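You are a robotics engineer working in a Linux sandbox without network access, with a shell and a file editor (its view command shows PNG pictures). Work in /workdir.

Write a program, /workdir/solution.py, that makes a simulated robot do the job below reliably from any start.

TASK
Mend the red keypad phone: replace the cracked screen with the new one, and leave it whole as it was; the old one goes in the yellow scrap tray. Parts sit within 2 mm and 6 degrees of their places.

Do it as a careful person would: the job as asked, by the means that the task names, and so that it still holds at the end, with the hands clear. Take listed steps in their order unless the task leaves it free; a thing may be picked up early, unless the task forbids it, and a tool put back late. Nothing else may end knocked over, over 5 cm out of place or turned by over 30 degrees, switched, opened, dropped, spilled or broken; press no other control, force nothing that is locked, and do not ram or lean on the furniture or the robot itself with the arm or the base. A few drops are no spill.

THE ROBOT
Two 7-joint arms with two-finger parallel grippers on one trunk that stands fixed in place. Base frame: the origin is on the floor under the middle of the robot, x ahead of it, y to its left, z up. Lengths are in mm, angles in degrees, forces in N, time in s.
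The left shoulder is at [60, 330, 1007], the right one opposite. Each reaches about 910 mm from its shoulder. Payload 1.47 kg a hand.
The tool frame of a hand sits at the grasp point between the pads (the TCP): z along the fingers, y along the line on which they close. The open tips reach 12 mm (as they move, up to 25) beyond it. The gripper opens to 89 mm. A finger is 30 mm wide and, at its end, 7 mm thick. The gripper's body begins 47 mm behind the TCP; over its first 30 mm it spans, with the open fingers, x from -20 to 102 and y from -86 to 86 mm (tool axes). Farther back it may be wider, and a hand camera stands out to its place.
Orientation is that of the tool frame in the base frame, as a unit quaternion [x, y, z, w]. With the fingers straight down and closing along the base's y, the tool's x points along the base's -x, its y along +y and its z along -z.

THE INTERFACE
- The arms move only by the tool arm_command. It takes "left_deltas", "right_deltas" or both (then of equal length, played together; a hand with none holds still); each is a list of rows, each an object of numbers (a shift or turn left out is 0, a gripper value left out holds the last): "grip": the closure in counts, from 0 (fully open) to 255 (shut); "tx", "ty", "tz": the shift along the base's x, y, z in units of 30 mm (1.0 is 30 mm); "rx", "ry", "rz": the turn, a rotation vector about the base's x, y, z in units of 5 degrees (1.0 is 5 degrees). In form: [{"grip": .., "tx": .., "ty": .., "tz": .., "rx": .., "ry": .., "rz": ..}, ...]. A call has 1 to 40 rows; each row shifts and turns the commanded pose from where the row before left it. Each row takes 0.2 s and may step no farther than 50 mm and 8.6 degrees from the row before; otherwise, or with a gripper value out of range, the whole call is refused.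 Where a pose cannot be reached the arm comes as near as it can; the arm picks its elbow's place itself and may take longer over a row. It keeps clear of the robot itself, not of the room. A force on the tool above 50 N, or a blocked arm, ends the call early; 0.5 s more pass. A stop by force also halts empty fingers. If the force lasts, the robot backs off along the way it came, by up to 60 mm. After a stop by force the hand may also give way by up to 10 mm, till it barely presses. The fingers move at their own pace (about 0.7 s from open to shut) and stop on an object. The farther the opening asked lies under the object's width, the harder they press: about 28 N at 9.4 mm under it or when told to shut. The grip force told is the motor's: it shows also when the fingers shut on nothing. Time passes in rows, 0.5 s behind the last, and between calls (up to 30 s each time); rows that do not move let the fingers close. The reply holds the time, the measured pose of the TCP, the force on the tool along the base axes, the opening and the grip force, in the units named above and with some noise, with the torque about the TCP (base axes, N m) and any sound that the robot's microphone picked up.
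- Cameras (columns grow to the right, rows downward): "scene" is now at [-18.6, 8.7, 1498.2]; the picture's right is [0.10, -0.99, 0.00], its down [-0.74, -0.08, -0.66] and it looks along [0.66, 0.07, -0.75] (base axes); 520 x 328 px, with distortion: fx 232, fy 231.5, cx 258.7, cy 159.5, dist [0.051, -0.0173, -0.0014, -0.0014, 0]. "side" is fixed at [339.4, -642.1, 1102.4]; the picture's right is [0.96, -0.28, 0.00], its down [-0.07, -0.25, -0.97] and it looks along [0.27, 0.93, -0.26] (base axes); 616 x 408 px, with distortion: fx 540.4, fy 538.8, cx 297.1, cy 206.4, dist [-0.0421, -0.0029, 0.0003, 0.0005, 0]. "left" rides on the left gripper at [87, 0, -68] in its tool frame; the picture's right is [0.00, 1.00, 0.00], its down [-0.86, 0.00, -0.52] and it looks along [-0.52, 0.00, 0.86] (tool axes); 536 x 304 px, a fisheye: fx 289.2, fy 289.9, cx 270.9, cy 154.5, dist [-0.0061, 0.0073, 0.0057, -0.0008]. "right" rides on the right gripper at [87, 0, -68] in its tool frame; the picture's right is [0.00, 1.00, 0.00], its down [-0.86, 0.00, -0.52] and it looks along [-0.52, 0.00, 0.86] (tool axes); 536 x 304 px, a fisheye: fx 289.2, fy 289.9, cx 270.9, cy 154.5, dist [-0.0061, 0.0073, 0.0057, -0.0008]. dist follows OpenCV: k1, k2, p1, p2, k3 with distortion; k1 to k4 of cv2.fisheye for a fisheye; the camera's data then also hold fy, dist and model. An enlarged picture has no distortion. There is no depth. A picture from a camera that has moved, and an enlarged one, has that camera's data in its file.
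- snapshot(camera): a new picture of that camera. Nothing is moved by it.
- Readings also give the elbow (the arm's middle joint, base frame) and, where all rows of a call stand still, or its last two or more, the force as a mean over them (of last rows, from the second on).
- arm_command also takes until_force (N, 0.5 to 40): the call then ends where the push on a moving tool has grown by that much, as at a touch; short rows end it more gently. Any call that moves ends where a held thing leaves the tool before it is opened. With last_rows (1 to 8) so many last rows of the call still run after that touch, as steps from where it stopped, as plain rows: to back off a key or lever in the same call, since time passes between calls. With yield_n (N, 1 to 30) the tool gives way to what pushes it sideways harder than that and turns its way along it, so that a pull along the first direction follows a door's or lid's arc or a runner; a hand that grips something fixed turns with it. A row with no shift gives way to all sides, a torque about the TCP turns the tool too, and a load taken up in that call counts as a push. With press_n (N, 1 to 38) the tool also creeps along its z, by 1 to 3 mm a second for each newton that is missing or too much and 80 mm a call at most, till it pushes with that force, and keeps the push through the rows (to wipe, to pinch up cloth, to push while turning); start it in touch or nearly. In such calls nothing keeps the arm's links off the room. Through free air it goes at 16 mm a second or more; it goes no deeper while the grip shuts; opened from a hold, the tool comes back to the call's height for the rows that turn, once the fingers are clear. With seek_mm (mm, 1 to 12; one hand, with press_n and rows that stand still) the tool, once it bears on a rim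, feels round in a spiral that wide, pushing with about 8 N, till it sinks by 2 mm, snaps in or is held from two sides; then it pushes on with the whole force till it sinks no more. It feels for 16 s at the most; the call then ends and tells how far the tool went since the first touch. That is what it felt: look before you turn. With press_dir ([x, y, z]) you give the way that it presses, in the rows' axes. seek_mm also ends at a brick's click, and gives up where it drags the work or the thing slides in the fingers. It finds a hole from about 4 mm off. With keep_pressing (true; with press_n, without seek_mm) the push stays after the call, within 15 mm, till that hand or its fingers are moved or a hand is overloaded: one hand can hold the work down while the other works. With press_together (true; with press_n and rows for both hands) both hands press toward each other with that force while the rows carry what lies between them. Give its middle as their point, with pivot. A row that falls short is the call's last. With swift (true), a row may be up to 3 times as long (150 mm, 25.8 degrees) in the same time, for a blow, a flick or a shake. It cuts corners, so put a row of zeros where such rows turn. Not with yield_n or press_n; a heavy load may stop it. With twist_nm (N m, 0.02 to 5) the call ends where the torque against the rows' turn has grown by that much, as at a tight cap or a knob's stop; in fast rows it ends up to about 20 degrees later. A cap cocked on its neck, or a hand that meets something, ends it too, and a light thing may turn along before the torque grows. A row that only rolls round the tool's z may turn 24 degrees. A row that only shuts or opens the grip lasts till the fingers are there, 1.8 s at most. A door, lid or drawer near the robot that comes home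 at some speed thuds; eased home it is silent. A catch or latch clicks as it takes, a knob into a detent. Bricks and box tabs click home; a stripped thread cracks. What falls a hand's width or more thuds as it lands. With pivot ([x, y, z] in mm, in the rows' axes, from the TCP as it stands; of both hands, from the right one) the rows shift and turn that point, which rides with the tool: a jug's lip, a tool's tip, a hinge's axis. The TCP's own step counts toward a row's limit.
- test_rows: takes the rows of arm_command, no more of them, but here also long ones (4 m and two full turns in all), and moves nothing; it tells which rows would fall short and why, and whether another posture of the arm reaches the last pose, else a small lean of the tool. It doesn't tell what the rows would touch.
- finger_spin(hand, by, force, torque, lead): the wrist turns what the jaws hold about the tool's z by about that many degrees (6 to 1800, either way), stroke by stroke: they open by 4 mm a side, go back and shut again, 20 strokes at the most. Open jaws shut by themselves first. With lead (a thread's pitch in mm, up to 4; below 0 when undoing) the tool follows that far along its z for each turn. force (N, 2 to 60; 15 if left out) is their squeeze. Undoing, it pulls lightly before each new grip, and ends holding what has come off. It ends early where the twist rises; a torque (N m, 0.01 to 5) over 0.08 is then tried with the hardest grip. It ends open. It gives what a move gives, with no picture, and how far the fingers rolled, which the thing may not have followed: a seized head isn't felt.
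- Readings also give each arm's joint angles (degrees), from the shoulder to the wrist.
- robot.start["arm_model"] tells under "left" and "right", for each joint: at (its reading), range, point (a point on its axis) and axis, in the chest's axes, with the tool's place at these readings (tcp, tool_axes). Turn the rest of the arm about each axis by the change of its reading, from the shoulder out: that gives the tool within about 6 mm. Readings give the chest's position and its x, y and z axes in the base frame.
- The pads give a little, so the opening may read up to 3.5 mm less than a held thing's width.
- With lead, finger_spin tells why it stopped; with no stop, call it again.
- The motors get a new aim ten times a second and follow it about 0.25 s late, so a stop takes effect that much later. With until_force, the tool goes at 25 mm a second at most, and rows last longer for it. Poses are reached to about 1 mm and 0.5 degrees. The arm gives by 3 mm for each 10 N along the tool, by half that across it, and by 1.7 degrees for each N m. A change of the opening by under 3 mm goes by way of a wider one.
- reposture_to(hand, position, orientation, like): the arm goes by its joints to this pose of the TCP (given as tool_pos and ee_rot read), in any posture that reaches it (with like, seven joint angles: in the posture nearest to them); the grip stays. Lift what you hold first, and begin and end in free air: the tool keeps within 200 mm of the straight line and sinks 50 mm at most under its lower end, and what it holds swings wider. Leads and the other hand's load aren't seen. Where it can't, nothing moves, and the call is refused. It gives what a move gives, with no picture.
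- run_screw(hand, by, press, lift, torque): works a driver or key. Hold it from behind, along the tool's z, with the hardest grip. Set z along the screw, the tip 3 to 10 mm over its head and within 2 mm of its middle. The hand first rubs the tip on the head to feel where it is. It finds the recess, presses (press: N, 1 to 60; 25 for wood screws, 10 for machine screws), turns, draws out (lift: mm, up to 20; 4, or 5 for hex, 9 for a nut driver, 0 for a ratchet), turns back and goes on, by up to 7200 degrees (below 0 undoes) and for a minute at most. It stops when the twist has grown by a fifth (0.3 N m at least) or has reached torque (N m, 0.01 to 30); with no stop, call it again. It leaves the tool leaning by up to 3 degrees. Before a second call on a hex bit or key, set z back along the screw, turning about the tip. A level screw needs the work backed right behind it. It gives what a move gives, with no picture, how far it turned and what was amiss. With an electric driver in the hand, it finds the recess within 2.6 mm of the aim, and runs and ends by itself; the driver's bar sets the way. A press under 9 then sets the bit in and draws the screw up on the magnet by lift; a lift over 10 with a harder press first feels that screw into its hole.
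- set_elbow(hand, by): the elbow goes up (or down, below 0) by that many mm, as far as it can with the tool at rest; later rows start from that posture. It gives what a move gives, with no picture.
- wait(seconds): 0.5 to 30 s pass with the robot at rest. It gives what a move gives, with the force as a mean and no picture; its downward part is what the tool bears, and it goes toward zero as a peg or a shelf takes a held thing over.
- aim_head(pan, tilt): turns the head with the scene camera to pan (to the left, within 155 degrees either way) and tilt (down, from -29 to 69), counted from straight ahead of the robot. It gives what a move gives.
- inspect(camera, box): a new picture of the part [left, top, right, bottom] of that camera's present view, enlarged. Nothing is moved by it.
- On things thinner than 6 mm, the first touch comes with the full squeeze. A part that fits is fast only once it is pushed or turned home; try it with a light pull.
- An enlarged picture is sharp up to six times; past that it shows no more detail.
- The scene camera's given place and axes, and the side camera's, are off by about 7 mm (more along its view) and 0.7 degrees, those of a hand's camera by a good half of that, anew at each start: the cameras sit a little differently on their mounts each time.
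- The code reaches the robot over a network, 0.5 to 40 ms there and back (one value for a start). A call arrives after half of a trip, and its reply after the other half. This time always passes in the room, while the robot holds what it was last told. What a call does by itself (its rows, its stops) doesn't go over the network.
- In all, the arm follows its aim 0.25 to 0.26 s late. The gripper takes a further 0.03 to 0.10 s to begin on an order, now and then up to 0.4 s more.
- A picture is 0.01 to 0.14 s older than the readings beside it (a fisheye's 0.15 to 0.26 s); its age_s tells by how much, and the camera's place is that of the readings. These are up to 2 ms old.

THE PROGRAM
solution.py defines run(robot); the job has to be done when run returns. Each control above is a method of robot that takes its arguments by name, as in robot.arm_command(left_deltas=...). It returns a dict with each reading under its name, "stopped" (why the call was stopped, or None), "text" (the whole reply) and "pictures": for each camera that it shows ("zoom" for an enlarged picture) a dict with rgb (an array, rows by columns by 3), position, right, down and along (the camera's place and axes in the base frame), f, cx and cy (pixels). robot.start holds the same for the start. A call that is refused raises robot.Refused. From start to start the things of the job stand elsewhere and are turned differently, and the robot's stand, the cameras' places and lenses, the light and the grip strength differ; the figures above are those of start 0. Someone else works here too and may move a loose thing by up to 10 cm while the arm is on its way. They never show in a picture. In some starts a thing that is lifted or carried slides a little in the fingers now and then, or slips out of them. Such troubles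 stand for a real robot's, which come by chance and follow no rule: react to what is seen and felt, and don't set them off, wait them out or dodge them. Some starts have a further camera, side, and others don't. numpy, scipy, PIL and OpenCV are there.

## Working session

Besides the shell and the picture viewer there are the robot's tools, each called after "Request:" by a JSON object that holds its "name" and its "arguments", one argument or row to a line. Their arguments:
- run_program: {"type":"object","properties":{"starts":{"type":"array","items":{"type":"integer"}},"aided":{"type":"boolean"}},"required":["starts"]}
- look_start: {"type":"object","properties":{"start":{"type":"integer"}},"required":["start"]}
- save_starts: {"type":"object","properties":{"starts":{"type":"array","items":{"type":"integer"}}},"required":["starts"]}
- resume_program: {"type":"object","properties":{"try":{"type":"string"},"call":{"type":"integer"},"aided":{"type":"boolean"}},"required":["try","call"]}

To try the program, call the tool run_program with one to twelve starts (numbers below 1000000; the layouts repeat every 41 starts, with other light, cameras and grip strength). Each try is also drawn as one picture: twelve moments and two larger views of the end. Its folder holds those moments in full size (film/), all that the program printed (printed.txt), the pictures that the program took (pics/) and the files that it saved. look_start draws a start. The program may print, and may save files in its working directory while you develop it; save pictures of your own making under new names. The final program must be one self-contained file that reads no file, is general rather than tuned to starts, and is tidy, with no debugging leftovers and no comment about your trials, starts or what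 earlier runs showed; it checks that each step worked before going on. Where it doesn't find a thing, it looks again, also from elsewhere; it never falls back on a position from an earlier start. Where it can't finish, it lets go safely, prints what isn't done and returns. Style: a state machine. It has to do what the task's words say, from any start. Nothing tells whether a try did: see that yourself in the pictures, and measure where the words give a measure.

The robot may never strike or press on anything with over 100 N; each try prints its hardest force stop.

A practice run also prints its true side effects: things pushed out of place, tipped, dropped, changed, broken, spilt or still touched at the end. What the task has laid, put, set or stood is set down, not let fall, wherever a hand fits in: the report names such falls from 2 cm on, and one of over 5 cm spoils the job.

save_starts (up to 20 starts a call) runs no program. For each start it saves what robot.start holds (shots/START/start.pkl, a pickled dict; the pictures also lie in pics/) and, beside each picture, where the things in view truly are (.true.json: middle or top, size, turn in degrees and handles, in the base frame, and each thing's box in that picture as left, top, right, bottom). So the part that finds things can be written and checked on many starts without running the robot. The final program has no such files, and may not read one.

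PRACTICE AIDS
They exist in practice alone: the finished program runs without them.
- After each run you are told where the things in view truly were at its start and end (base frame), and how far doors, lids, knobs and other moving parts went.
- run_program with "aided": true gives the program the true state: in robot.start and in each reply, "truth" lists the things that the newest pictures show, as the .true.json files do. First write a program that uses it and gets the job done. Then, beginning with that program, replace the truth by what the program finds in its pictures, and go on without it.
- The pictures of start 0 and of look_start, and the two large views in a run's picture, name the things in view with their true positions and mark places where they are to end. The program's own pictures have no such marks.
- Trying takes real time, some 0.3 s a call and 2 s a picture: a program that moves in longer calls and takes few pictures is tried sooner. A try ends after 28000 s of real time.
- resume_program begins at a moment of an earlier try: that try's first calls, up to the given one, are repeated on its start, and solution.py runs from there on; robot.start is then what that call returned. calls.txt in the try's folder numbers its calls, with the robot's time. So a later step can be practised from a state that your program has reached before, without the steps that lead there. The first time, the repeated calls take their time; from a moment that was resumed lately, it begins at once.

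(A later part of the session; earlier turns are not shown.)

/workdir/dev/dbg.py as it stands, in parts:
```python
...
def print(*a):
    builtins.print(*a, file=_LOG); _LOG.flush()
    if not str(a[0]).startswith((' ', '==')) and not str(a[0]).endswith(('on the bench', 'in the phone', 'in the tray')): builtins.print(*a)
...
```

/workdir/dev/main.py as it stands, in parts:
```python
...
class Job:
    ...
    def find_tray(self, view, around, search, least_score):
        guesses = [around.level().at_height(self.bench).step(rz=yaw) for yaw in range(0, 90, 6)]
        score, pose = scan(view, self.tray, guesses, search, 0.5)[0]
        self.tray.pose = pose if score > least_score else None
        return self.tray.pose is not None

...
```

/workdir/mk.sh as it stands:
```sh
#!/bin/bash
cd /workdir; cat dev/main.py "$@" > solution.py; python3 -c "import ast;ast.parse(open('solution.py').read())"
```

```bash
cd /workdir && sed -n 330,720p dev/main.py
```

```text
            return [ray_gaps(view.camera, rays, guess.step(*step).apply(points[numbers]))
                    for view, numbers, rays in seen]

        step = least_squares(lambda s: np.r_[np.concatenate(gaps(s)).ravel(), 0.1 * s / slack],
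                             step, loss="soft_l1", f_scale=0.15).x
    agreeing = min(np.sum(np.linalg.norm(gap, axis=1) < 0.6) for gap in gaps(step))
    return guess.step(*step) if agreeing >= max(3, 0.45 * len(points)) else None


def discover(part, rough, view):
    """The pose of a part that lies shifted, turned or tilted near a rough one, or None."""
    middle = view.along_ray(rough.level(), 10)
    tilts = (0, 0), (25, 0), (-25, 0), (50, 0), (-50, 0), (0, 40), (0, -40)
    guesses = [middle.step(x, y, rz=yaw).step(rx=rx, ry=ry) for x, y, yaw, (rx, ry)
               in product((-40, 0, 40), (-40, 0, 40), range(-48, 49, 12), tilts)]
    hits = [climb(view, part, pose) for _, pose in scan(view, part, guesses, 22, 0.6)[:5]]
    for _, pose in sorted(hits, key=lambda hit: -hit[0]):
        pose = fit(part, pose, [view], 4, (8,) * 6)
        if pose:
            return pose
    return None


def learn_look(part, pose, views):
    """Takes a part's face and marks from views of it at a known pose."""
    first = views[0]
    part.face = first.flatten(pose.step(z=part.face_z), (np.array(part.size[:2]) - 3) * RES, RES)
    part.marks = []
    for *middle, length, width in part.areas:
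        area = first.flatten(pose.step(*middle), (length * RES, width * RES), RES).mean(axis=2)
        corners = cv2.goodFeaturesToTrack(area, 8, 0.06, 6 * RES, blockSize=13)
        for column, row in [] if corners is None else corners[:, 0]:
            point = np.add(middle, (row / RES - length / 2, column / RES - width / 2, 0))
            mark = Mark(point, first.flatten(pose.step(*point), (9 * RES, 9 * RES), RES))
            rays = [sight(view, [mark], pose, 2.0)[1] for view in views]
            if all(len(ray) for ray in rays):
                found = least_squares(lambda p: np.append(
                    [ray_gaps(v.camera, ray, pose.apply([p])) for v, ray in zip(views, rays)],
                    p[2] - middle[2]), point)
                if np.abs(found.fun).max() < 0.6:
                    part.marks.append(Mark(found.x, mark.look))


def calibrate(phone, views, mount):
    """Finds the camera's true mount on the hand and the phone's pose together, or None."""
    points = np.array([mark.point for mark in phone.marks])
    x = np.zeros(10 + points.size)

    def unpack(x):
        pose = phone.pose.step(*x[6:9], rz=x[9])
        return mount.step(*x[:6]), pose, pose.apply(points + x[10:].reshape(-1, 3))

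    def gaps(x):
        camera, _, places = unpack(x)
        return np.concatenate([ray_gaps(view.hand * camera, rays, places[numbers])
                               for view, numbers, rays in seen])

    slack = np.r_[5, 5, 5, 1, 1, 1, 30, 30, 30, 10, np.full(points.size, 0.2)]
    lens = phone.marks[0]
    for attempt, near in enumerate((3.0, 8.0, 4.0, 1.2)):
        camera, pose, _ = unpack(x)
        seen = []
        for view in views:
            view.camera = view.hand * camera
            start = pose if attempt else view.match(
                pose.step(*lens.point), lens.look, RES, 25)[1].step(*-lens.point)
            seen.append((view, *sight(view, phone.marks, start, near)))
        x = least_squares(lambda x: np.r_[gaps(x).ravel(), 0.1 * x / slack], x,
                          loss="soft_l1", f_scale=0.15).x
    agreeing = np.sum(np.linalg.norm(gaps(x), axis=1) < 0.5)
    return unpack(x)[:2] if agreeing >= 3 * len(views) else None


def clutter(image):
    """1 where a top view of the work area shows something other than the bench, else 0."""
    logs = np.log(cv2.GaussianBlur(image, (0, 0), 1.5).clip(5))
    tint = logs - logs.mean(axis=2, keepdims=True)
    return np.float32(np.linalg.norm(tint - np.median(tint, axis=(0, 1)), axis=2) > 0.17)


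def camera_pose(picture):
    axes = np.array([picture["right"], picture["down"], picture["along"]], float).T
    return Pose(picture["position"], Rotation.from_matrix(axes))


# ------------------------------------------------------------------------------------ arm

class Arm:
    """One arm with its gripper and its camera."""

    UPPER_ARM, FOREARM, HAND, WRIST_OFFSET = 297.7, 351.2, 246.8, 76.0

    def __init__(self, robot, side):
        self.robot, self.side = robot, side
        self.model = robot.start["arm_model"][side]
        self.chest = Pose(robot.start["chest position"],
                          Rotation.from_matrix(np.transpose(robot.start["chest axes"])))
        self.shoulder = self.chest.apply(self.model["point"][0])
        self.note(robot.start)
        self.aim = self.pose
        self.optics = robot.start["pictures"][side]
        self.drawn_mount = self.mount = self.pose.inv() * camera_pose(self.optics)

    def note(self, reply):
        side = self.side
        self.pose = Pose(reply[side + "_tool_pos"], Rotation.from_quat(reply[side + "_ee_rot"]))
        self.width, self.squeeze = reply[side + "_width"], reply[side + "_gripper_force"]
        self.joints = reply[side + "_joint angles"]
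        self.stopped, self.text = reply["stopped"], reply["text"]

    def rows(self, start, goal, stride):
        """Equal rows between two poses; a wide turn goes the way that the wrist allows."""
        if abs(goal.yaw - start.yaw) > 150:
            middle = Pose((start.p + goal.p) / 2, hand_down((start.yaw + goal.yaw) / 2))
            return self.rows(start, middle, stride) + self.rows(middle, goal, stride)
        shift, twist = goal.p - start.p, np.degrees((goal.r * start.r.inv()).as_rotvec())
        count = max(1, int(np.ceil(max(np.linalg.norm(shift) / stride, np.linalg.norm(twist) / 8))))
        row = zip(("tx", "ty", "tz", "rx", "ry", "rz"), np.r_[shift / 30, twist / 5] / count)
        return [{key: float(value) for key, value in row}] * count

    def play(self, rows, **options):
        """Runs rows; False if they were cut short."""
        for first in range(0, len(rows), 40):
            self.note(self.robot.arm_command(**{self.side + "_deltas": rows[first:first + 40]},
                                             **options))
            if self.stopped or "out of reach" in self.text:
                self.aim = self.pose
                return False
        return True

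    def move(self, goal, stride=35.0, **options):
        """Goes straight to a pose; False if stopped. A link that brushes something is drawn in."""
        for _ in range(2):
            rows = self.rows(self.aim, goal, stride)
            self.aim = goal
            arrived = self.play(rows, **options)
            if "leant on" not in self.text:
                return arrived
            self.take_posture(self.pose.raised(40))
        raise GiveUp("something is in the arm's way")

    def rise(self, distance, stride=10.0, **options):
        return self.move(self.aim.raised(distance), stride, **options)

    def feel(self, goal, force=TOUCH, stride=1.0):
        """Goes on till the push has grown by the force twice in one place; True if it has."""
        for attempt in range(8):
            before = self.pose
            if self.move(goal, stride, until_force=force):
                return False
            if attempt and before.offset(self.pose)[2] < 0.7:
                break
        return True

    def feel_down(self, distance, force=TOUCH, stride=1.0):
        return self.feel(self.aim.raised(-distance), force, stride)

    def align(self, goal):
        """Moves to a nearby pose and takes out what the joints' friction leaves."""
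        self.move(goal, 4.0)
        for _ in range(5):
            shift, twist = goal.p - self.pose.p, (goal.r * self.pose.r.inv()).as_rotvec()
            if np.all(np.abs(shift) < (0.35, 0.35, 1.0)) and np.linalg.norm(twist) < np.radians(0.35):
                return
            nudge = Pose(goal.p + 0.6 * shift, Rotation.from_rotvec(0.6 * twist) * goal.r)
            if not self.play(self.rows(goal, nudge, 4.0)):
                return

    def can_reach(self, goal):
        reply = self.robot.test_rows(**{self.side + "_deltas": self.rows(self.aim, goal, 1000.0)})
        return "short" not in reply["text"]

    def set_opening(self, opening):
        self.play([{"grip": int(round(255 * (1 - opening / 89)))}])

    def holds(self, width):
        return abs(self.width - width) < 3.5 and self.squeeze > 4

    def tool_at(self, joints):
        """Where these joint angles put the tool."""
        model, pose = self.model, self.chest
        for angle, at, point, axis in zip(joints, model["at"], model["point"], model["axis"]):
            r = turn(*np.multiply(axis, angle - at))
            pose = pose * Pose(point - r.apply(point), r)
        return pose * Pose(model["tcp"], Rotation.from_matrix(np.transpose(model["tool_axes"])))

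    @staticmethod
    def elbow_stray(joints):
        """How far the third joint is from the angle that keeps the elbow in."""
        return joints[2] + np.clip(10 + 1.5 * joints[1], 0, 22)

    def joints_for(self, goal):
        """Joint angles for a pose, with the elbow drawn in, away from what stands at the side."""
        x, y, _ = goal.p - self.shoulder
        bearing = np.degrees(np.arctan2(-y, x))
        return least_squares(lambda q: np.append(goal.offset(self.tool_at(q)), self.elbow_stray(q)),
                             [bearing + 20, 30, -22, 100, 12, 50, bearing + goal.yaw]).x

    def take_posture(self, goal):
        self.note(self.robot.reposture_to(
            hand=self.side, position=goal.p.tolist(), orientation=goal.r.as_quat().tolist(),
            like=self.joints_for(goal).tolist()))
        self.aim = self.pose

    def cramped_at(self, goal):
        """Whether the elbow gets behind the shoulder there, where rows let it swing out."""
        return self.joints_for(goal)[1] < 2

    def strain(self, goal):
        """Zero if the pose is well in reach and keeps the elbow ahead of the shoulder."""
        x, y, up = goal.apply([0, 0, -self.HAND]) - self.shoulder
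        out = np.hypot(x, y) - self.WRIST_OFFSET
        span = np.hypot(out, up)
        cosine = (self.UPPER_ARM ** 2 + span ** 2 - self.FOREARM ** 2) / (2 * self.UPPER_ARM * span)
        elevation = np.degrees(np.arctan2(up, out) + np.arccos(np.clip(cosine, -1, 1)))
        return max(0, span - (self.UPPER_ARM + self.FOREARM - 20), elevation - 76)

    def facing(self, point, distance, yaw=0.0, lean=0.0):
        """A hand pose that shows a point well clear of the fingers, from that distance.

        It is tipped forward or back as far as it takes to ease the strain.
        """
        slant = np.radians(22)
        ahead = self.mount.p + distance * np.array([-np.sin(slant), 0, np.cos(slant)])
        turns = [turn(y=tip) * hand_down(yaw, lean) for tip in sorted(range(-30, 23, 2), key=abs)]
        return min((Pose(point - r.apply(ahead), r) for r in turns), key=self.strain)

    def picture(self, points):
        """A view of these points, taken once the hand has come to rest."""
        self.note(self.robot.wait(seconds=0.5))
        local = (self.pose * self.mount).inv().apply(points)
        radius = np.hypot(local[:, 0], local[:, 1]).clip(1e-6)
        scale = self.optics["f"] * np.arctan2(radius, local[:, 2]) / radius
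        pixels = local[:, :2] * scale[:, None] + (self.optics["cx"], self.optics["cy"])
        size = np.array(self.optics["rgb"].shape[1::-1])
        low = np.clip(pixels.min(axis=0), 0, size - 60)
        high = np.clip(pixels.max(axis=0), low + 60, size)
        reply = self.robot.inspect(camera=self.side, box=[int(v) for v in (*low, *high)])
        picture = reply["pictures"]["zoom"]
        hand = Pose(self.pose.p, camera_pose(picture).r * self.drawn_mount.r.inv())
        return View(picture, hand * self.mount, hand)


# ------------------------------------------------------------------------------------ job

class Job:
    """The state machine. Each state is a method that returns the next one."""

    AREA, AREA_MIDDLE = (350, 560), (-95, 0)    # the bench around the phone, in the phone's frame
    SURVEY_SHIFTS = ((0, 0), (-30, -120), (-30, 80), (60, 0))

    def __init__(self, robot):
        self.robot = robot
        self.arm = Arm(robot, "left")
        self.phone, self.tray = phone_model(), tray_model()
        layers, old, new = layer_models(), screen_model("cracked screen"), new_screen_model()
        self.parts = [*layers, old, new]
        self.steps = ([(part, "bench") for part in layers] + [(old, "tray")]
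                      + [(part, "phone") for part in (new, *reversed(layers))])
        self.done = 0
        self.tries = [0] * len(self.steps)
        self.failed_grips = []
        self.overview = self.taken = None   # the last view of the work area, and its clutter
        self.views = []                     # the last views of the part in work
        self.grip = self.held = None        # how it is held, and its pose in the tool's frame
        self.hold_known = False             # whether the camera has confirmed that pose
        self.doubt_last_step = False

    def run(self):
        state = self.find_phone
        try:
            while state:
                state = state()
        except (GiveUp, self.robot.Refused) as reason:
            self.give_up(reason)

    @property
    def part(self):
        return self.steps[self.done][0]

    @property
    def goal(self):
        return self.steps[self.done][1]

    @property
    def bench(self):
        return self.phone.pose.p[2]

    @property
    def seat(self):
        return self.phone.pose.step(*self.part.seat)

    # ----- states: getting ready

    def find_phone(self):
        """Clears the right arm away and looks for the phone with the head."""
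        idle = Arm(self.robot, "right")
        idle.move(Pose((380, -330, 1100), idle.pose.r))
        guesses = [Pose((650, 200, BENCH_GUESS), turn(z=yaw)) for yaw in range(-90, 90, 10)]
        height, width = self.robot.start["pictures"]["scene"]["rgb"].shape[:2]
        box = [width // 4, height // 6, 3 * width // 4, 5 * height // 6]
        for pan, hand_y in ((16, None), (16, 340), (0, 340), (32, -20)):
            if hand_y is not None:
                self.arm.take_posture(Pose((500, hand_y, 1120), hand_down()))
            self.robot.aim_head(pan=pan, tilt=47)
            picture = self.robot.inspect(camera="scene", box=box)["pictures"]["zoom"]
            score, pose = scan(View(picture, camera_pose(picture)), self.phone, guesses, 400, 0.4)[0]
            if score > 0.55:
                self.phone.pose = pose
                return self.measure_phone
        raise GiveUp("the phone is not to be seen")

    def measure_phone(self):
        """Looks at the phone from several sides, which also calibrates the hand camera."""
        arm, phone = self.arm, self.phone
        arm.take_posture(arm.facing(phone.pose.p, 340, lean=10))
        for _ in range(3):
            self.travel(arm.facing(phone.pose.raised(phone.face_z).p, 280, lean=10))
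            view = arm.picture(outline(phone.pose, (240, 200), phone.face_z))
            guesses = [phone.pose.step(rz=yaw) for yaw in range(-12, 13, 3)]
            phone.pose = scan(view, phone, guesses, 60)[0][1]
            views = []
            for aside, yaw, lean in ((0, 60, 8), (0, 0, -12), (0, -90, 15), (0, -45, 0),
                                     (-60, 0, 16), (60, 0, 16)):
                self.travel(arm.facing(phone.pose.p + (0, aside, 30), 200, yaw, lean))
                views.append(arm.picture(outline(phone.pose, (130, 110), 30)))
            found = calibrate(phone, views, arm.drawn_mount)
            if found:
                arm.mount, phone.pose = found
                print(f"phone found at {np.round(phone.pose.p, 1)}")
                self.survey()
                return self.look
            phone.pose = phone.pose.step(rz=180)
        raise GiveUp("the phone could not be measured")

    # ----- states: one step

    def look(self):
        """Finds the step's part, and either ticks the step off or goes to grasp the part."""
        part = self.part
        if not part.marks:
            return self.learn
        if part.pose is None or not self.locate(part.pose):
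            return self.search
        return self.judge

    def learn(self):
        """Learns the look of the part that has just been laid bare."""
        part = self.part
        part.pose = self.seat
        for lean in (10, 18, 2):
            self.views = [self.view_part(part.pose, 0, -8), *self.view_pair(part.pose, lean)][::-1]
            learn_look(part, part.pose, self.views)
            if len(part.marks) >= 4:
                return self.judge
        raise GiveUp(f"the {part.name} does not show in the phone")

    def search(self):
        """Looks over the whole work area for the part, if need be from other places too."""
        part = self.part
        for shift in self.SURVEY_SHIFTS:
            self.survey(*shift)
            middle = self.phone.pose.step(*self.AREA_MIDDLE)
            guesses = [middle.step(z=z, rz=yaw) for z, yaw in product((2, 25), range(0, 360, 10))]
            tried = []
            for _, pose in scan(self.overview, part, guesses, 330, 0.6):
                if len(tried) < 3 and self.in_area(pose) and not any(
                        np.all(np.abs(pose.offset(other)[[0, 1, 5]]) < (25, 25, 45)) for other in tried):
                    tried.append(pose)
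                    if self.locate(pose):
                        return self.judge
        raise GiveUp(f"the {part.name} is not to be seen")

    def judge(self):
        """Goes on to the next step if the part lies where this one wants it."""
        if self.has_arrived():
            print(f"{self.part.name}: {'on' if self.goal == 'bench' else 'in'} the {self.goal}")
            self.failed_grips = []
            self.done += 1
            return self.look if self.done < len(self.steps) else self.finish
        self.tries[self.done] += 1
        if self.tries[self.done] > MOST_TRIES:
            raise GiveUp(f"the {self.part.name} could not be brought to the {self.goal}")
        return self.grasp

    def grasp(self):
        """Closes the fingers on the part, after a last look from just above it and at it."""
        arm, part = self.arm, self.part
        grip = self.choose_grip()
        arm.set_opening(grip.opening)
        self.travel(part.pose.step(z=part.size[2] + 25) * grip.tool)
```

```bash
cd /workdir && sed -n 720,1110p dev/main.py
```

```text
        self.travel(part.pose.step(z=part.size[2] + 25) * grip.tool)
        pose = fit(part, part.pose, [*self.views, self.part_picture(part.pose)], 5)
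        if pose is None:
            print(f"{part.name}: no longer where it was")
            return self.look
        part.pose = pose
        near = pose.step(z=part.size[2] + 3) * grip.tool
        touched = arm.feel(near, TOUCH + 1, 4.0)
        if not touched:
            arm.align(near)
            touched = self.descend(pose, grip)
        close_up = fit(part, pose, [self.part_picture(pose)], 4, (1,) * 6)
        if close_up is None or np.abs(pose.offset(close_up)[:2]).max() > 2.5:
            print(f"{part.name}: no longer where it was")
            arm.rise(30)
            return self.look
        if not touched:
            self.descend(close_up, grip)
        if grip.tip[2] + self.depth_left(close_up, grip) < 0.7 * part.size[2]:
            arm.set_opening(grip.width - SQUEEZE)
            if arm.holds(grip.width):
                self.grip, self.held = grip, grip.tool.inv()
                return self.lift
            arm.set_opening(grip.opening)
        print(f"{part.name}: the fingers found no hold")
        self.failed_grips.append(grip)
        arm.rise(30)
        return self.look

    def lift(self):
        """Draws the part straight up, which also opens a snap fit, and turns it level."""
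        arm = self.arm
        self.part.seated = False
        self.failed_grips = []
        self.paint(self.taken, self.part.pose, np.add(self.part.size, 24), 0)
        arm.rise(max(12, self.carry_height() - self.lowest_point()), 2.5)
        if not self.check_hold():
            return self.recover
        if self.goal == "tray":
            return self.scrap
        if self.goal == "phone" and self.grip is self.part.grips[0]:
            return self.insert
        return self.set_down

    def set_down(self):
        """Lays the part on a free spot of the bench."""
        arm = self.arm
        for _ in range(3):
            spot = self.free_spot()
            if not self.carry(spot):
                return self.recover
            if self.lower_to(self.bench):
                break
            self.paint(self.taken, spot, self.part.size, 1)
            arm.rise(self.carry_height() - self.lowest_point())
        return self.release

    def scrap(self):
        """Lays the part in the tray, which it keeps in sight on the way."""
        arm, tray = self.arm, self.tray
        if tray.pose is None:
            return self.set_down
        for _ in range(4):
            if not self.carry(self.tray_spot()):
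                return self.recover
            before = tray.pose
            view = arm.picture(outline(before, (260, 260), TRAY_RIM))
            if not self.find_tray(view, before, 110, 0.35):
                break
            if np.abs(before.offset(tray.pose)[:2]).max() < 8:
                if self.lower_to(self.bench + TRAY_FLOOR):
                    return self.release
                arm.rise(self.carry_height() - self.lowest_point())
        tray.pose = None
        return self.set_down

    def insert(self):
        """Sets the part into its seat by what the camera shows of it in the fingers."""
        arm, part, seat = self.arm, self.part, self.seat
        if not self.carry(seat):
            return self.recover
        for _ in range(4):
            if not self.held_well():
                print(f"{part.name}: sits askew in the fingers")
                break
            goal = seat * self.held.inv()
            arm.align(goal.raised(part.lead))
            arm.feel_down(arm.pose.p[2] - goal.p[2] + 5, SLIDE_IN if part.snaps else TOUCH)
            if not self.check_hold():
                return self.recover
            if part.snaps:
                part.seated = self.near_seat(part.pose, 3.0) and self.snap_home()
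            else:
                part.seated = self.near_seat(part.pose, 1.3 + self.extra_depth())
            if part.seated:
                return self.release
            print(f"{part.name}: did not go home")
            arm.rise(max(6, seat.p[2] + part.lead + 3 - self.lowest_point()), 2.5)
            if not self.check_hold():
                return self.recover
        else:
            self.doubt_last_step = self.steps[self.done - 1][1] == "phone"
        arm.rise(max(0, self.carry_height() - self.lowest_point()))
        return self.set_down

    def release(self):
        """Opens the fingers. If the part would not go home, the one under it is seated anew."""
        arm = self.arm
        self.part.pose = arm.pose * self.held
        arm.set_opening(self.grip.opening)
        self.grip = self.held = None
        arm.rise(12, 3.0)
        if self.doubt_last_step:
            self.doubt_last_step = False
            self.done -= 1
            self.part.seated = False
        return self.look

    def recover(self):
        """The part has left the fingers: it will lie somewhere under them."""
        print(f"{self.part.name}: slipped out of the fingers")
        self.part.pose = (self.arm.pose * self.held).level().at_height(self.bench)
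        self.grip = self.held = None
        self.arm.rise(20, 5.0)
        return self.look

    def finish(self):
        self.withdraw()
        print("the phone is mended")

    def give_up(self, reason):
        """Lets go safely and tells what is left to do."""
        print(f"giving up: {reason}")
        for part, goal in self.steps[self.done:]:
            print(f"not done: {part.name} to the {goal}")
        try:
            if self.grip:
                self.arm.feel_down(self.lowest_point() - self.bench + 5, stride=2.0)
                self.release()
            self.withdraw()
        except (GiveUp, self.robot.Refused) as obstacle:
            print(f"the hand could not be withdrawn: {obstacle}")

    # ----- looking

    def in_area(self, pose):
        local = self.phone.pose.inv().apply(pose.p)[:2] - self.AREA_MIDDLE
        return np.all(np.abs(local) < np.divide(self.AREA, 2) + 15)

    def survey(self, x=0, y=0):
        """Takes a view of the whole work area; notes the free bench and the tray."""
        arm = self.arm
        middle = self.phone.pose.step(*self.AREA_MIDDLE)
        self.travel(arm.facing(middle.step(x, y).p, 470, lean=16))
        self.overview = arm.picture(outline(middle, self.AREA))
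        self.taken = clutter(self.overview.flatten(middle, self.AREA, 1.0))
        self.find_tray(self.overview, middle, 330, 0.5)

    def find_tray(self, view, around, search, least_score):
        guesses = [around.level().at_height(self.bench).step(rz=yaw) for yaw in range(0, 90, 6)]
        score, pose = scan(view, self.tray, guesses, search, 0.5)[0]
        self.tray.pose = pose if score > least_score else None
        return self.tray.pose is not None

    def part_picture(self, pose, margin=16):
        return self.arm.picture(outline(pose, np.add(self.part.size[:2], margin), self.part.face_z))

    def view_part(self, pose, aside, lean, margin=16):
        middle = pose.apply([0, 0, self.part.face_z])
        self.travel(self.arm.facing(middle + (0, aside, 0), 180, lean=lean))
        return self.part_picture(pose, margin)

    def side_steps(self, pose):
        """Two sideways shifts for a pair of views, kept toward the phone's line."""
        inward = np.clip(0.4 * (self.phone.pose.p[1] - pose.p[1]), -38, 38)
        return sorted((inward - 38, inward + 38), key=abs)

    def view_pair(self, pose, lean):
        return [self.view_part(pose, aside, lean) for aside in self.side_steps(pose)[::-1]]

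    def locate(self, rough):
        """Measures the part's pose from two views, if it lies near the rough one."""
        part, pose = self.part, rough
        for margin in (40, 110, 40):
            first, second = self.side_steps(pose)
            view = self.view_part(pose, first, 10, margin)
            found = fit(part, pose, [view], 6, (8,) * 6) or discover(part, pose, view)
            if found and np.linalg.norm(found.p - pose.p) < 15:
                self.views = [view, self.view_part(found, second, 10, 30)]
                found = fit(part, found, self.views, 10)
                if found:
                    part.pose = found
                    return True
            if not found and margin > 40:
                break
            pose = found or pose
        return False

    def near_seat(self, pose, over, beside=1.8):
        """Whether no corner of the part is farther than that over or beside its place."""
        size = self.part.size
        errors = np.abs(outline(pose, size) - outline(self.seat, size))
        return errors[:, :2].max() < beside and errors[:, 2].max() < over

    def has_arrived(self):
        part = self.part
        if self.goal == "phone":
            return part.seated and self.near_seat(part.pose, 3.0 if part.snaps else 2.0, 2.2)
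        corners = outline(part.pose, part.size)
        if self.goal == "bench":
            local = np.abs(self.phone.pose.inv().apply(corners))
            beside = (local[:, :2].min(axis=0) > np.divide(FIXTURE, 2) + 12).any()
            return beside and corners[:, 2].max() < self.bench + 4
        for shift in self.SURVEY_SHIFTS:
            self.survey(*shift)
            if self.tray.pose is not None:
                local = np.abs(self.tray.pose.inv().apply(corners)).max(axis=0)
                return np.all(local < (TRAY_INSIDE / 2 + 4, TRAY_INSIDE / 2 + 4, TRAY_RIM))
        raise GiveUp("the scrap tray is not to be seen")

    # ----- handling

    def travel(self, goal):
        """Moves the empty hand, over everything that lies on the bench."""
        arm = self.arm
        safe = self.bench + 85
        if arm.aim.p[2] < safe - 1:
            arm.move(arm.aim.at_height(safe), 15.0)
        over = goal.at_height(max(goal.p[2], safe))
        if abs(arm.elbow_stray(arm.joints)) > 22 or arm.cramped_at(over):
            arm.rise(max(0, safe + 25 - arm.aim.p[2]), 25.0)
            arm.take_posture(goal.at_height(max(goal.p[2], safe + 25)))
        arm.move(over)
        if goal.p[2] < safe:
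            arm.move(goal, 10.0)

    def withdraw(self):
        arm = self.arm
        arm.rise(40)
        if self.phone.pose is not None:
            self.travel(arm.facing(self.phone.pose.p, 400, lean=10))

    def choose_grip(self):
        """The first grip that suits how the part lies and has failed least."""
        part = self.part

        def cost(choice):
            rank, grip = choice
            tool = part.pose * grip.tool
            slope, upright = np.abs(tool.r.as_matrix()[2, 1:])
            lowest = outline(tool.step(z=tip_reach(grip.width)), (30, grip.width))[:, 2].min()
            return (0.05 * rank + 0.6 * self.failed_grips.count(grip) + (slope > 0.2)
                    + 5 * max(0, 0.85 - upright) + 3 * (abs(tool.yaw) > 135)
                    + 3 * (lowest < self.bench - 1))

        grips = [*part.grips, *(replace(grip, lean=lean) for grip in part.grips for lean in (-20, 20))]
        grips += [replace(grip, reversed=True) for grip in grips]
        for _, grip in sorted(enumerate(grips), key=cost):
            if self.arm.can_reach(part.pose * grip.tool):
                return grip
        raise GiveUp(f"the {part.name} lies out of reach")

    def depth_left(self, pose, grip):
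        """How far the hand still has to go down beside a part that has this pose."""
        return pose.inv().apply(self.arm.pose.p)[2] - grip.tool.p[2]

    def descend(self, pose, grip):
        """Sinks the open fingers to the grip's depth; True if they touch something first."""
        arm = self.arm
        for _ in range(4):
            depth = self.depth_left(pose, grip)
            if depth < 0.5:
                break
            if arm.feel(Pose(arm.aim.p - pose.r.apply([0, 0, depth]), arm.aim.r)):
                return True
        return False

    def lowest_point(self):
        return outline(self.arm.pose * self.held, self.part.size)[:, 2].min()

    def carry_height(self):
        """Low, but over the tray's rim and over all that is in the phone or in the way."""
        tops = [outline(part.pose, part.size, part.size[2])[:, 2].max()
                for part in self.parts if part is not self.part and part.pose is not None]
        tops += [self.bench + part.seat[2] + part.size[2]
                 for part in self.parts[self.parts.index(self.part) + 1:]]
        return max(self.bench + TRAY_RIM + 1, *tops) + CLEARANCE

    def check_hold(self):
        """Measures how the part sits in the fingers now; False if it is gone."""
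        arm, part = self.arm, self.part
        if not arm.holds(self.grip.width):
            return False
        view = self.part_picture(arm.pose * self.held, 24)
        if not arm.holds(self.grip.width):
            return False
        axes = np.abs(self.held.r.as_matrix().T)
        slack = np.r_[axes @ (10, 0.3, 10), axes @ (0.3, 10, 0.3)]
        pose = fit(part, view.hand * self.held, [view], 6, slack)
        if pose is None:
            pivot = view.hand.step(z=tip_reach(self.grip.width) - 3)
            guesses = [pivot.step(z=dz, ry=angle) * pivot.inv() * view.hand * self.held
                       for dz, angle in product((-3, 0, 3, 6), range(-36, 37, 6))]
            pose = fit(part, scan(view, part, guesses, 20, 1.5)[0][1], [view], 4, slack)
        self.hold_known = pose is not None
        if self.hold_known:
            self.held = view.hand.inv() * pose
        part.pose = view.hand * self.held
        return True

    def extra_depth(self):
        """By how much the fingers reach deeper than meant, and so land before the part does."""
        return max(0, self.grip.tool.p[2] - self.held.inv().p[2])

    def held_well(self):
        """Whether the fingers will clear the phone when the part is in its seat."""
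        error = np.abs(self.grip.tool.offset(self.held.inv()))
        return self.hold_known and error[4] < 4 and error[0] < (6 if self.part.snaps else 2.5)

    def carry(self, place):
        """Brings the part over a place, level; False if it is lost on the way."""
        arm = self.arm
        goal = place.at_height(self.carry_height()) * self.held.inv()
        if abs(goal.yaw) > 130:
            goal = place.at_height(self.carry_height()).step(
                rz=np.clip(goal.yaw, -130, 130) - goal.yaw) * self.held.inv()
        arm.move(goal, 20.0)
        return self.check_hold()

    def lower_to(self, z):
        """Lowers the part until it rests; False if that is well over the height z."""
        arm = self.arm
        arm.move((arm.aim * self.held).level() * self.held.inv(), 5.0)
        if not arm.feel_down(max(1, self.lowest_point() - z - 5), TOUCH + 1, 4.0):
            arm.feel_down(self.lowest_point() - z + 5)
        return self.lowest_point() - z < 3 or not self.hold_known

    def snap_home(self):
        """Presses the part home and tries it with a light pull."""
        arm = self.arm
        arm.feel_down(12, SNAP_PUSH)
        held_back = not arm.rise(4.5, 0.3, until_force=SNAP_PULL) and "pop" not in arm.text
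        if held_back:
            arm.feel_down(6, SNAP_PUSH / 2, 0.5)
        return held_back and arm.holds(self.grip.width)

    def paint(self, chart, pose, size, value):
        """Gives a rectangle this value in a chart of the work area."""
        middle = self.phone.pose.step(*self.AREA_MIDDLE)
        corners = middle.inv().apply(outline(pose, size))[:, :2] + np.divide(self.AREA, 2)
        cv2.fillConvexPoly(chart, np.round(corners[:, ::-1]).astype(np.int32), value)

    def free_spot(self):
        """A bare spot with room for the part and the fingers, near the phone but not the tray.

        Parts that come out later get the nearer spots, so that none is carried over another.
        """
        taken, promised = self.taken.copy(), np.zeros_like(self.taken)
        self.paint(taken, self.phone.pose, FIXTURE, 1)
        for other in (self.tray, *self.parts):
            if other is not self.part and other.pose is not None:
                self.paint(taken, other.pose, other.size, 1)
        x, y = np.indices(taken.shape) + np.reshape(
            np.subtract(self.AREA_MIDDLE, np.divide(self.AREA, 2)), (2, 1, 1))
        later = [part for part, goal in self.steps[self.done + 1:] if goal == "bench"]
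        for part in (*reversed(later), self.part):
            length, width = part.size[:2]
            room = int(width + 48), int(length + 36)
            cost = cv2.boxFilter(4 * taken + 0.1 * promised, -1, room, normalize=False,
                                 borderType=cv2.BORDER_REPLICATE)
            cost += np.hypot(x, y) + 1.5 * np.clip(60 - y, 0, None)
            cost[(x > -15) | (x < -240 + length / 2) | (np.abs(y) > 210)] = np.inf
            best = np.unravel_index(np.argmin(cost), cost.shape)
            spot = self.phone.pose.step(x[best], y[best])
            self.paint(promised, spot, (length + 8, width + 8), 1)
        return spot

    def tray_spot(self):
        """A place over the tray's middle, with the hand turned as little as its reach allows."""
        middle = Pose(self.tray.pose.p, self.phone.pose.r)
        for inward, yaw, tilt in ((0, 0, 0), (8, 25, 0), (12, 50, 0), (12, 50, 8), (14, 50, 16)):
            spot = middle.step(-inward, inward / 2).step(ry=-tilt).step(rz=yaw)
            if self.arm.can_reach(spot.at_height(self.carry_height()) * self.held.inv()):
                return spot
        raise GiveUp("the scrap tray is out of reach")


def run(robot):
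    Job(robot).run()
```

```bash
cd /workdir && cat dev/dbg.py dev/inj.py dev/cfg.py; cat summ.py; ls runs
```

```text
# ======== debugging wrapper (not part of the program)
import pickle, time, sys
np.set_printoptions(precision=2, suppress=True, linewidth=200)
_REC = []
import builtins
_LOG = open('log.txt', 'w')
def print(*a):
    builtins.print(*a, file=_LOG); _LOG.flush()
    if not str(a[0]).startswith((' ', '==')) and not str(a[0]).endswith(('on the bench', 'in the phone', 'in the tray')): builtins.print(*a)
def _ps(p): return 'None' if p is None else '%s r%s' % (p.p, np.degrees(p.r.as_rotvec()))
_fit = fit
def fit(thing, guess, views, search, slack=(20,)*6):
    p = _fit(thing, guess, views, search, slack)
    print('    fit', sys._getframe(1).f_code.co_name, len(views), [v.n for v in views], _ps(p), '' if p is None else 'd %s' % guess.offset(p))
    return p
_scan = scan
def scan(view, thing, guesses, search, res=1.0):
    r = _scan(view, thing, guesses, search, res)
    if len(guesses) > 1: print('    scan', sys._getframe(1).f_code.co_name, thing.name, '%.2f' % r[0][0], _ps(r[0][1]))
    return r
_learn = learn_look
def learn_look(part, pose, views):
    _learn(part, pose, views); print('    learnt', part.name, len(part.marks), np.array([m.point[2] for m in part.marks]).round(1))
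_cal = calibrate
def calibrate(phone, views, mount):
    r = _cal(phone, views, mount); print('    cal', r and (mount.offset(r[0]), _ps(r[1]))); return r
_pic = Arm.picture
def _picture(self, pts):
    v = _pic(self, pts); v.n = len(_REC)
    _REC.append(dict(rgb=v.blurred[0].astype(np.uint8), lens=v.lens, hp=v.hand.p, hq=v.hand.r.as_quat(), mp=self.mount.p, mq=self.mount.r.as_quat(), who=sys._getframe(1).f_code.co_name))
    return v
Arm.picture = _picture
_note = Arm.note
_ST = dict(ey=-1e9, t=0, truth={})
def _n(self, r):
    _note(self, r); _ST['t'] = r.get('time_s', 0)
    for t in r.get('truth') or []:
        if isinstance(t, dict) and 'centre' in t: _ST['truth'][t['name']] = t
    if self.side == 'left' and _ST['t'] > 4: _ST['ey'] = max(_ST['ey'], r['left_elbow'][1]); _ST['j'] = r['left_joint angles']
    ex = [l[:170] for l in r['text'].split('\n') if not l.startswith(('left_', 'right_', 'time_s', 'chest', 'head', 'left joints allow', 'hardest press', 'stops so far', 'right joints allow', 'arm_model')) and l.strip()]
    ex = [('touch' if 'changed by as much' in l else l) for l in ex]
    if ex and _ST['t'] > 0: print('      ! t=%.1f' % _ST['t'], self.pose.p, 'F', r[self.side + '_contact_force'], 'w', self.width, ex)
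Arm.note = _n
_cr = Arm.can_reach
def _can(self, goal):
    t = self.robot.test_rows(left_deltas=self.rows(self.aim, goal, 1000.0))['text']; r = _cr(self, goal)
    if not r or not _ST.get('cr'): print('    can_reach', r, t[:300])
    _ST['cr'] = 1; return r
Arm.can_reach = _can
_al = Arm.align
def _align(self, goal):
    _al(self, goal); print('    aligned', goal.offset(self.pose))
Arm.align = _align
_tp = Arm.take_posture
def _take(self, goal):
    j = self.joints; _tp(self, goal); print('    posture', j, '->', self.joints)
Arm.take_posture = _take
_fd = Arm.feel_down
def _feel(self, distance, force=TOUCH, stride=1.0):
    z = self.pose.p[2]; r = _fd(self, distance, force, stride); print('    feel %.1f F%.1f went %.1f' % (distance, force, z - self.pose.p[2]), r); return r
Arm.feel_down = _feel
_so = Arm.set_opening
def _open(self, o):
    _so(self, o)
    if self.squeeze > 1 or abs(self.width - o) > 2 or sys._getframe(1).f_code.co_name == 'grasp' and o < self.width + 2 and _ST.get('o', 0) - o > 12: print('    opening %.0f -> w %.1f gf %.1f' % (o, self.width, self.squeeze), self.pose.p)
    _ST['o'] = o
Arm.set_opening = _open
_ch = Job.check_hold
def _check(self):
    r = _ch(self)
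    if r: print('    hold', self.grip.tool.offset(self.held.inv()), 'w', self.arm.width, 'gf', self.arm.squeeze, 'seat', self.seat.offset(self.part.pose) if self.goal == 'phone' else '')
    return r
Job.check_hold = _check
def _wrap(name):
    f = getattr(Job, name)
    def g(self):
        print('== %s t=%.0f elbow_y<=%.0f' % (name, _ST['t'], _ST['ey']), _ST.get('j', '')); _ST['ey'] = -1e9
        if name == 'judge': print('    pose', _ps(self.part.pose), 'seat', self.seat.offset(self.part.pose) if self.goal == 'phone' else '')
        if name in ('judge', 'search'):
            for k, t in _ST['truth'].items():
                if k.endswith(self.part.name): print('    truth', k, t['centre'], t.get('yaw'), t.get('tilt'))
        return f(self)
    setattr(Job, name, g)
for _s in 'find_phone measure_phone look learn search judge grasp lift set_down scrap insert release recover finish drag'.split():
    if hasattr(Job, _s): _wrap(_s)
_run = run
def run(robot):
    _ins = robot.inspect
    def ins(**k):
        r = _ins(**k)
        for t in r.get('truth') or []:
            if isinstance(t, dict) and 'centre' in t: _ST['truth'][t['name']] = t
        return r
    try: robot.inspect = ins
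    except Exception as e: print('no wrap', e)
    t0 = time.time()
    try: _run(robot)
    finally: pickle.dump(_REC, open('rec.pkl', 'wb')); print('END', _ST['t'], len(_REC), 'real', round(time.time() - t0), 'cpu', round(time.process_time()))

# ======== practice harness: lets parts fall on purpose
_carry = Job.carry
_INJ = dict(done=set(), rng=None)
def _inj(self, place):
    arm = self.arm
    if _INJ['rng'] is None: _INJ['rng'] = np.random.default_rng(int(abs(self.robot.start['left_tool_pos'][0] * 977 + self.robot.start['right_tool_pos'][1] * 131)) + SEED)
    rng = _INJ['rng']
    goal = place.at_height(self.carry_height()) * self.held.inv()
    if self.done in _INJ['done'] or self.done not in STEPS or abs(goal.yaw) > 130: return _carry(self, place)
    _INJ['done'].add(self.done)
    rows = arm.rows(arm.aim, goal, 20.0)
    a, b = (arm.aim * self.held).p, (goal * self.held).p
    f = np.linspace(0, 1, 101); d = np.linalg.norm((a + f[:, None] * (b - a) - self.phone.pose.p)[:, :2], axis=1)
    want = rng.uniform(8, 85); f = f[np.argmin(abs(d - want))]
    mid = Pose(arm.aim.p + f * (goal.p - arm.aim.p), Rotation.from_rotvec(f * (goal.r * arm.aim.r.inv()).as_rotvec()) * arm.aim.r)
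    r = arm.rows(arm.aim, mid, 20.0)
    r = [*r[:-1], r[-1]] + [dict(rows[0], grip=int(255 * (1 - (self.grip.width + 8) / 89)))]
    arm.play(r); arm.aim = arm.pose
    print('  INJECT', self.part.name, 'at', self.phone.pose.inv().apply((mid * self.held).p))
    return self.check_hold()
Job.carry = _inj
SEED=0; STEPS=range(10)
import sys,re,glob
for d in sorted(x for a in sys.argv[1:] for x in glob.glob('runs/%s*'%a)):
    L=open((glob.glob(d+'/log.txt')+[d+'/printed.txt'])[0]).read().split('\n'); print('#####',d)
    ey=max([int(m) for l in L for m in re.findall(r'elbow_y<=(\d+)',l)] or [0]); st=''; out=[]
    for i,l in enumerate(L):
        if l.startswith('=='): st=' '.join(l.split()[1:3])
        elif not l.startswith(' ') and l.strip():
            out.append(l if re.search('in the (phone|tray)$|on the bench$',l) is None else '+'+l.split(':')[0].split()[-1])
        elif 'None' in l and 'fit' in l: out.append('[%s %s]'%(st,l.strip()))
        elif '!' in l and re.search('leant|reach|blocked|force',l): out.append('[%s %s]'%(st,l.strip()[:200]))
        elif l.strip().startswith('hold'):
            v=[float(x) for x in re.findall(r'-?\d+\.?\d*',l.split(']')[0])]
            if max(map(abs,v))>1.5: out.append('[%s hold %s]'%(st,v))
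        elif l.strip().startswith('learnt'): out.append('m'+re.search(r' (\d+) \[',l).group(1))
        elif l.strip().startswith('can_reach False'): out.append('[%s %s]'%(st,l.strip()[:120]))
    print('elbow',ey,'postures',sum('posture' in l for l in L),'|',' | '.join(out))
002_start0
003_start0
004_start0
005_start0
006_start0
007_start0
008_start0
009_start0
010_start0
011_start0
012_start0
013_start0
014_start0
015_start0
016_start0
017_start0
018_start0
019_start0
020_start0
021_start0
022_start0
023_start0
023_start12
023_start5
024_start1
024_start10
024_start13
024_start15
024_start16
024_start2
024_start3
024_start4
024_start6
024_start7
024_start8
024_start9
025_start11
025_start13
025_start14
025_start7
```

```bash
cd /workdir && python3 - <<'E'
s=open('dev/main.py').read()
s=s.replace("self.find_tray(self.overview, middle, 330, 0.5)","self.find_tray(self.overview, middle, 330, 0.42)")
s=s.replace("AREA, AREA_MIDDLE = (350, 560), (-95, 0)    #","AREA, AREA_MIDDLE = (350, 560), (-95, 10)   #")
s=s.replace("return np.all(np.abs(local) < np.divide(self.AREA, 2) + 15)","return np.all(np.abs(local) < np.divide(self.AREA, 2))")
open('dev/main.py','w').write(s)
s=open('dev/dbg.py').read()
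s=s.replace("if len(guesses) > 1: print(","if len(guesses) > 1 and sys._getframe(1).f_code.co_name != 'climb': print(")
open('dev/dbg.py','w').write(s)
E
./mk.sh dev/dbg.py dev/cfg.py dev/inj.py
```

```text
(no output)
```

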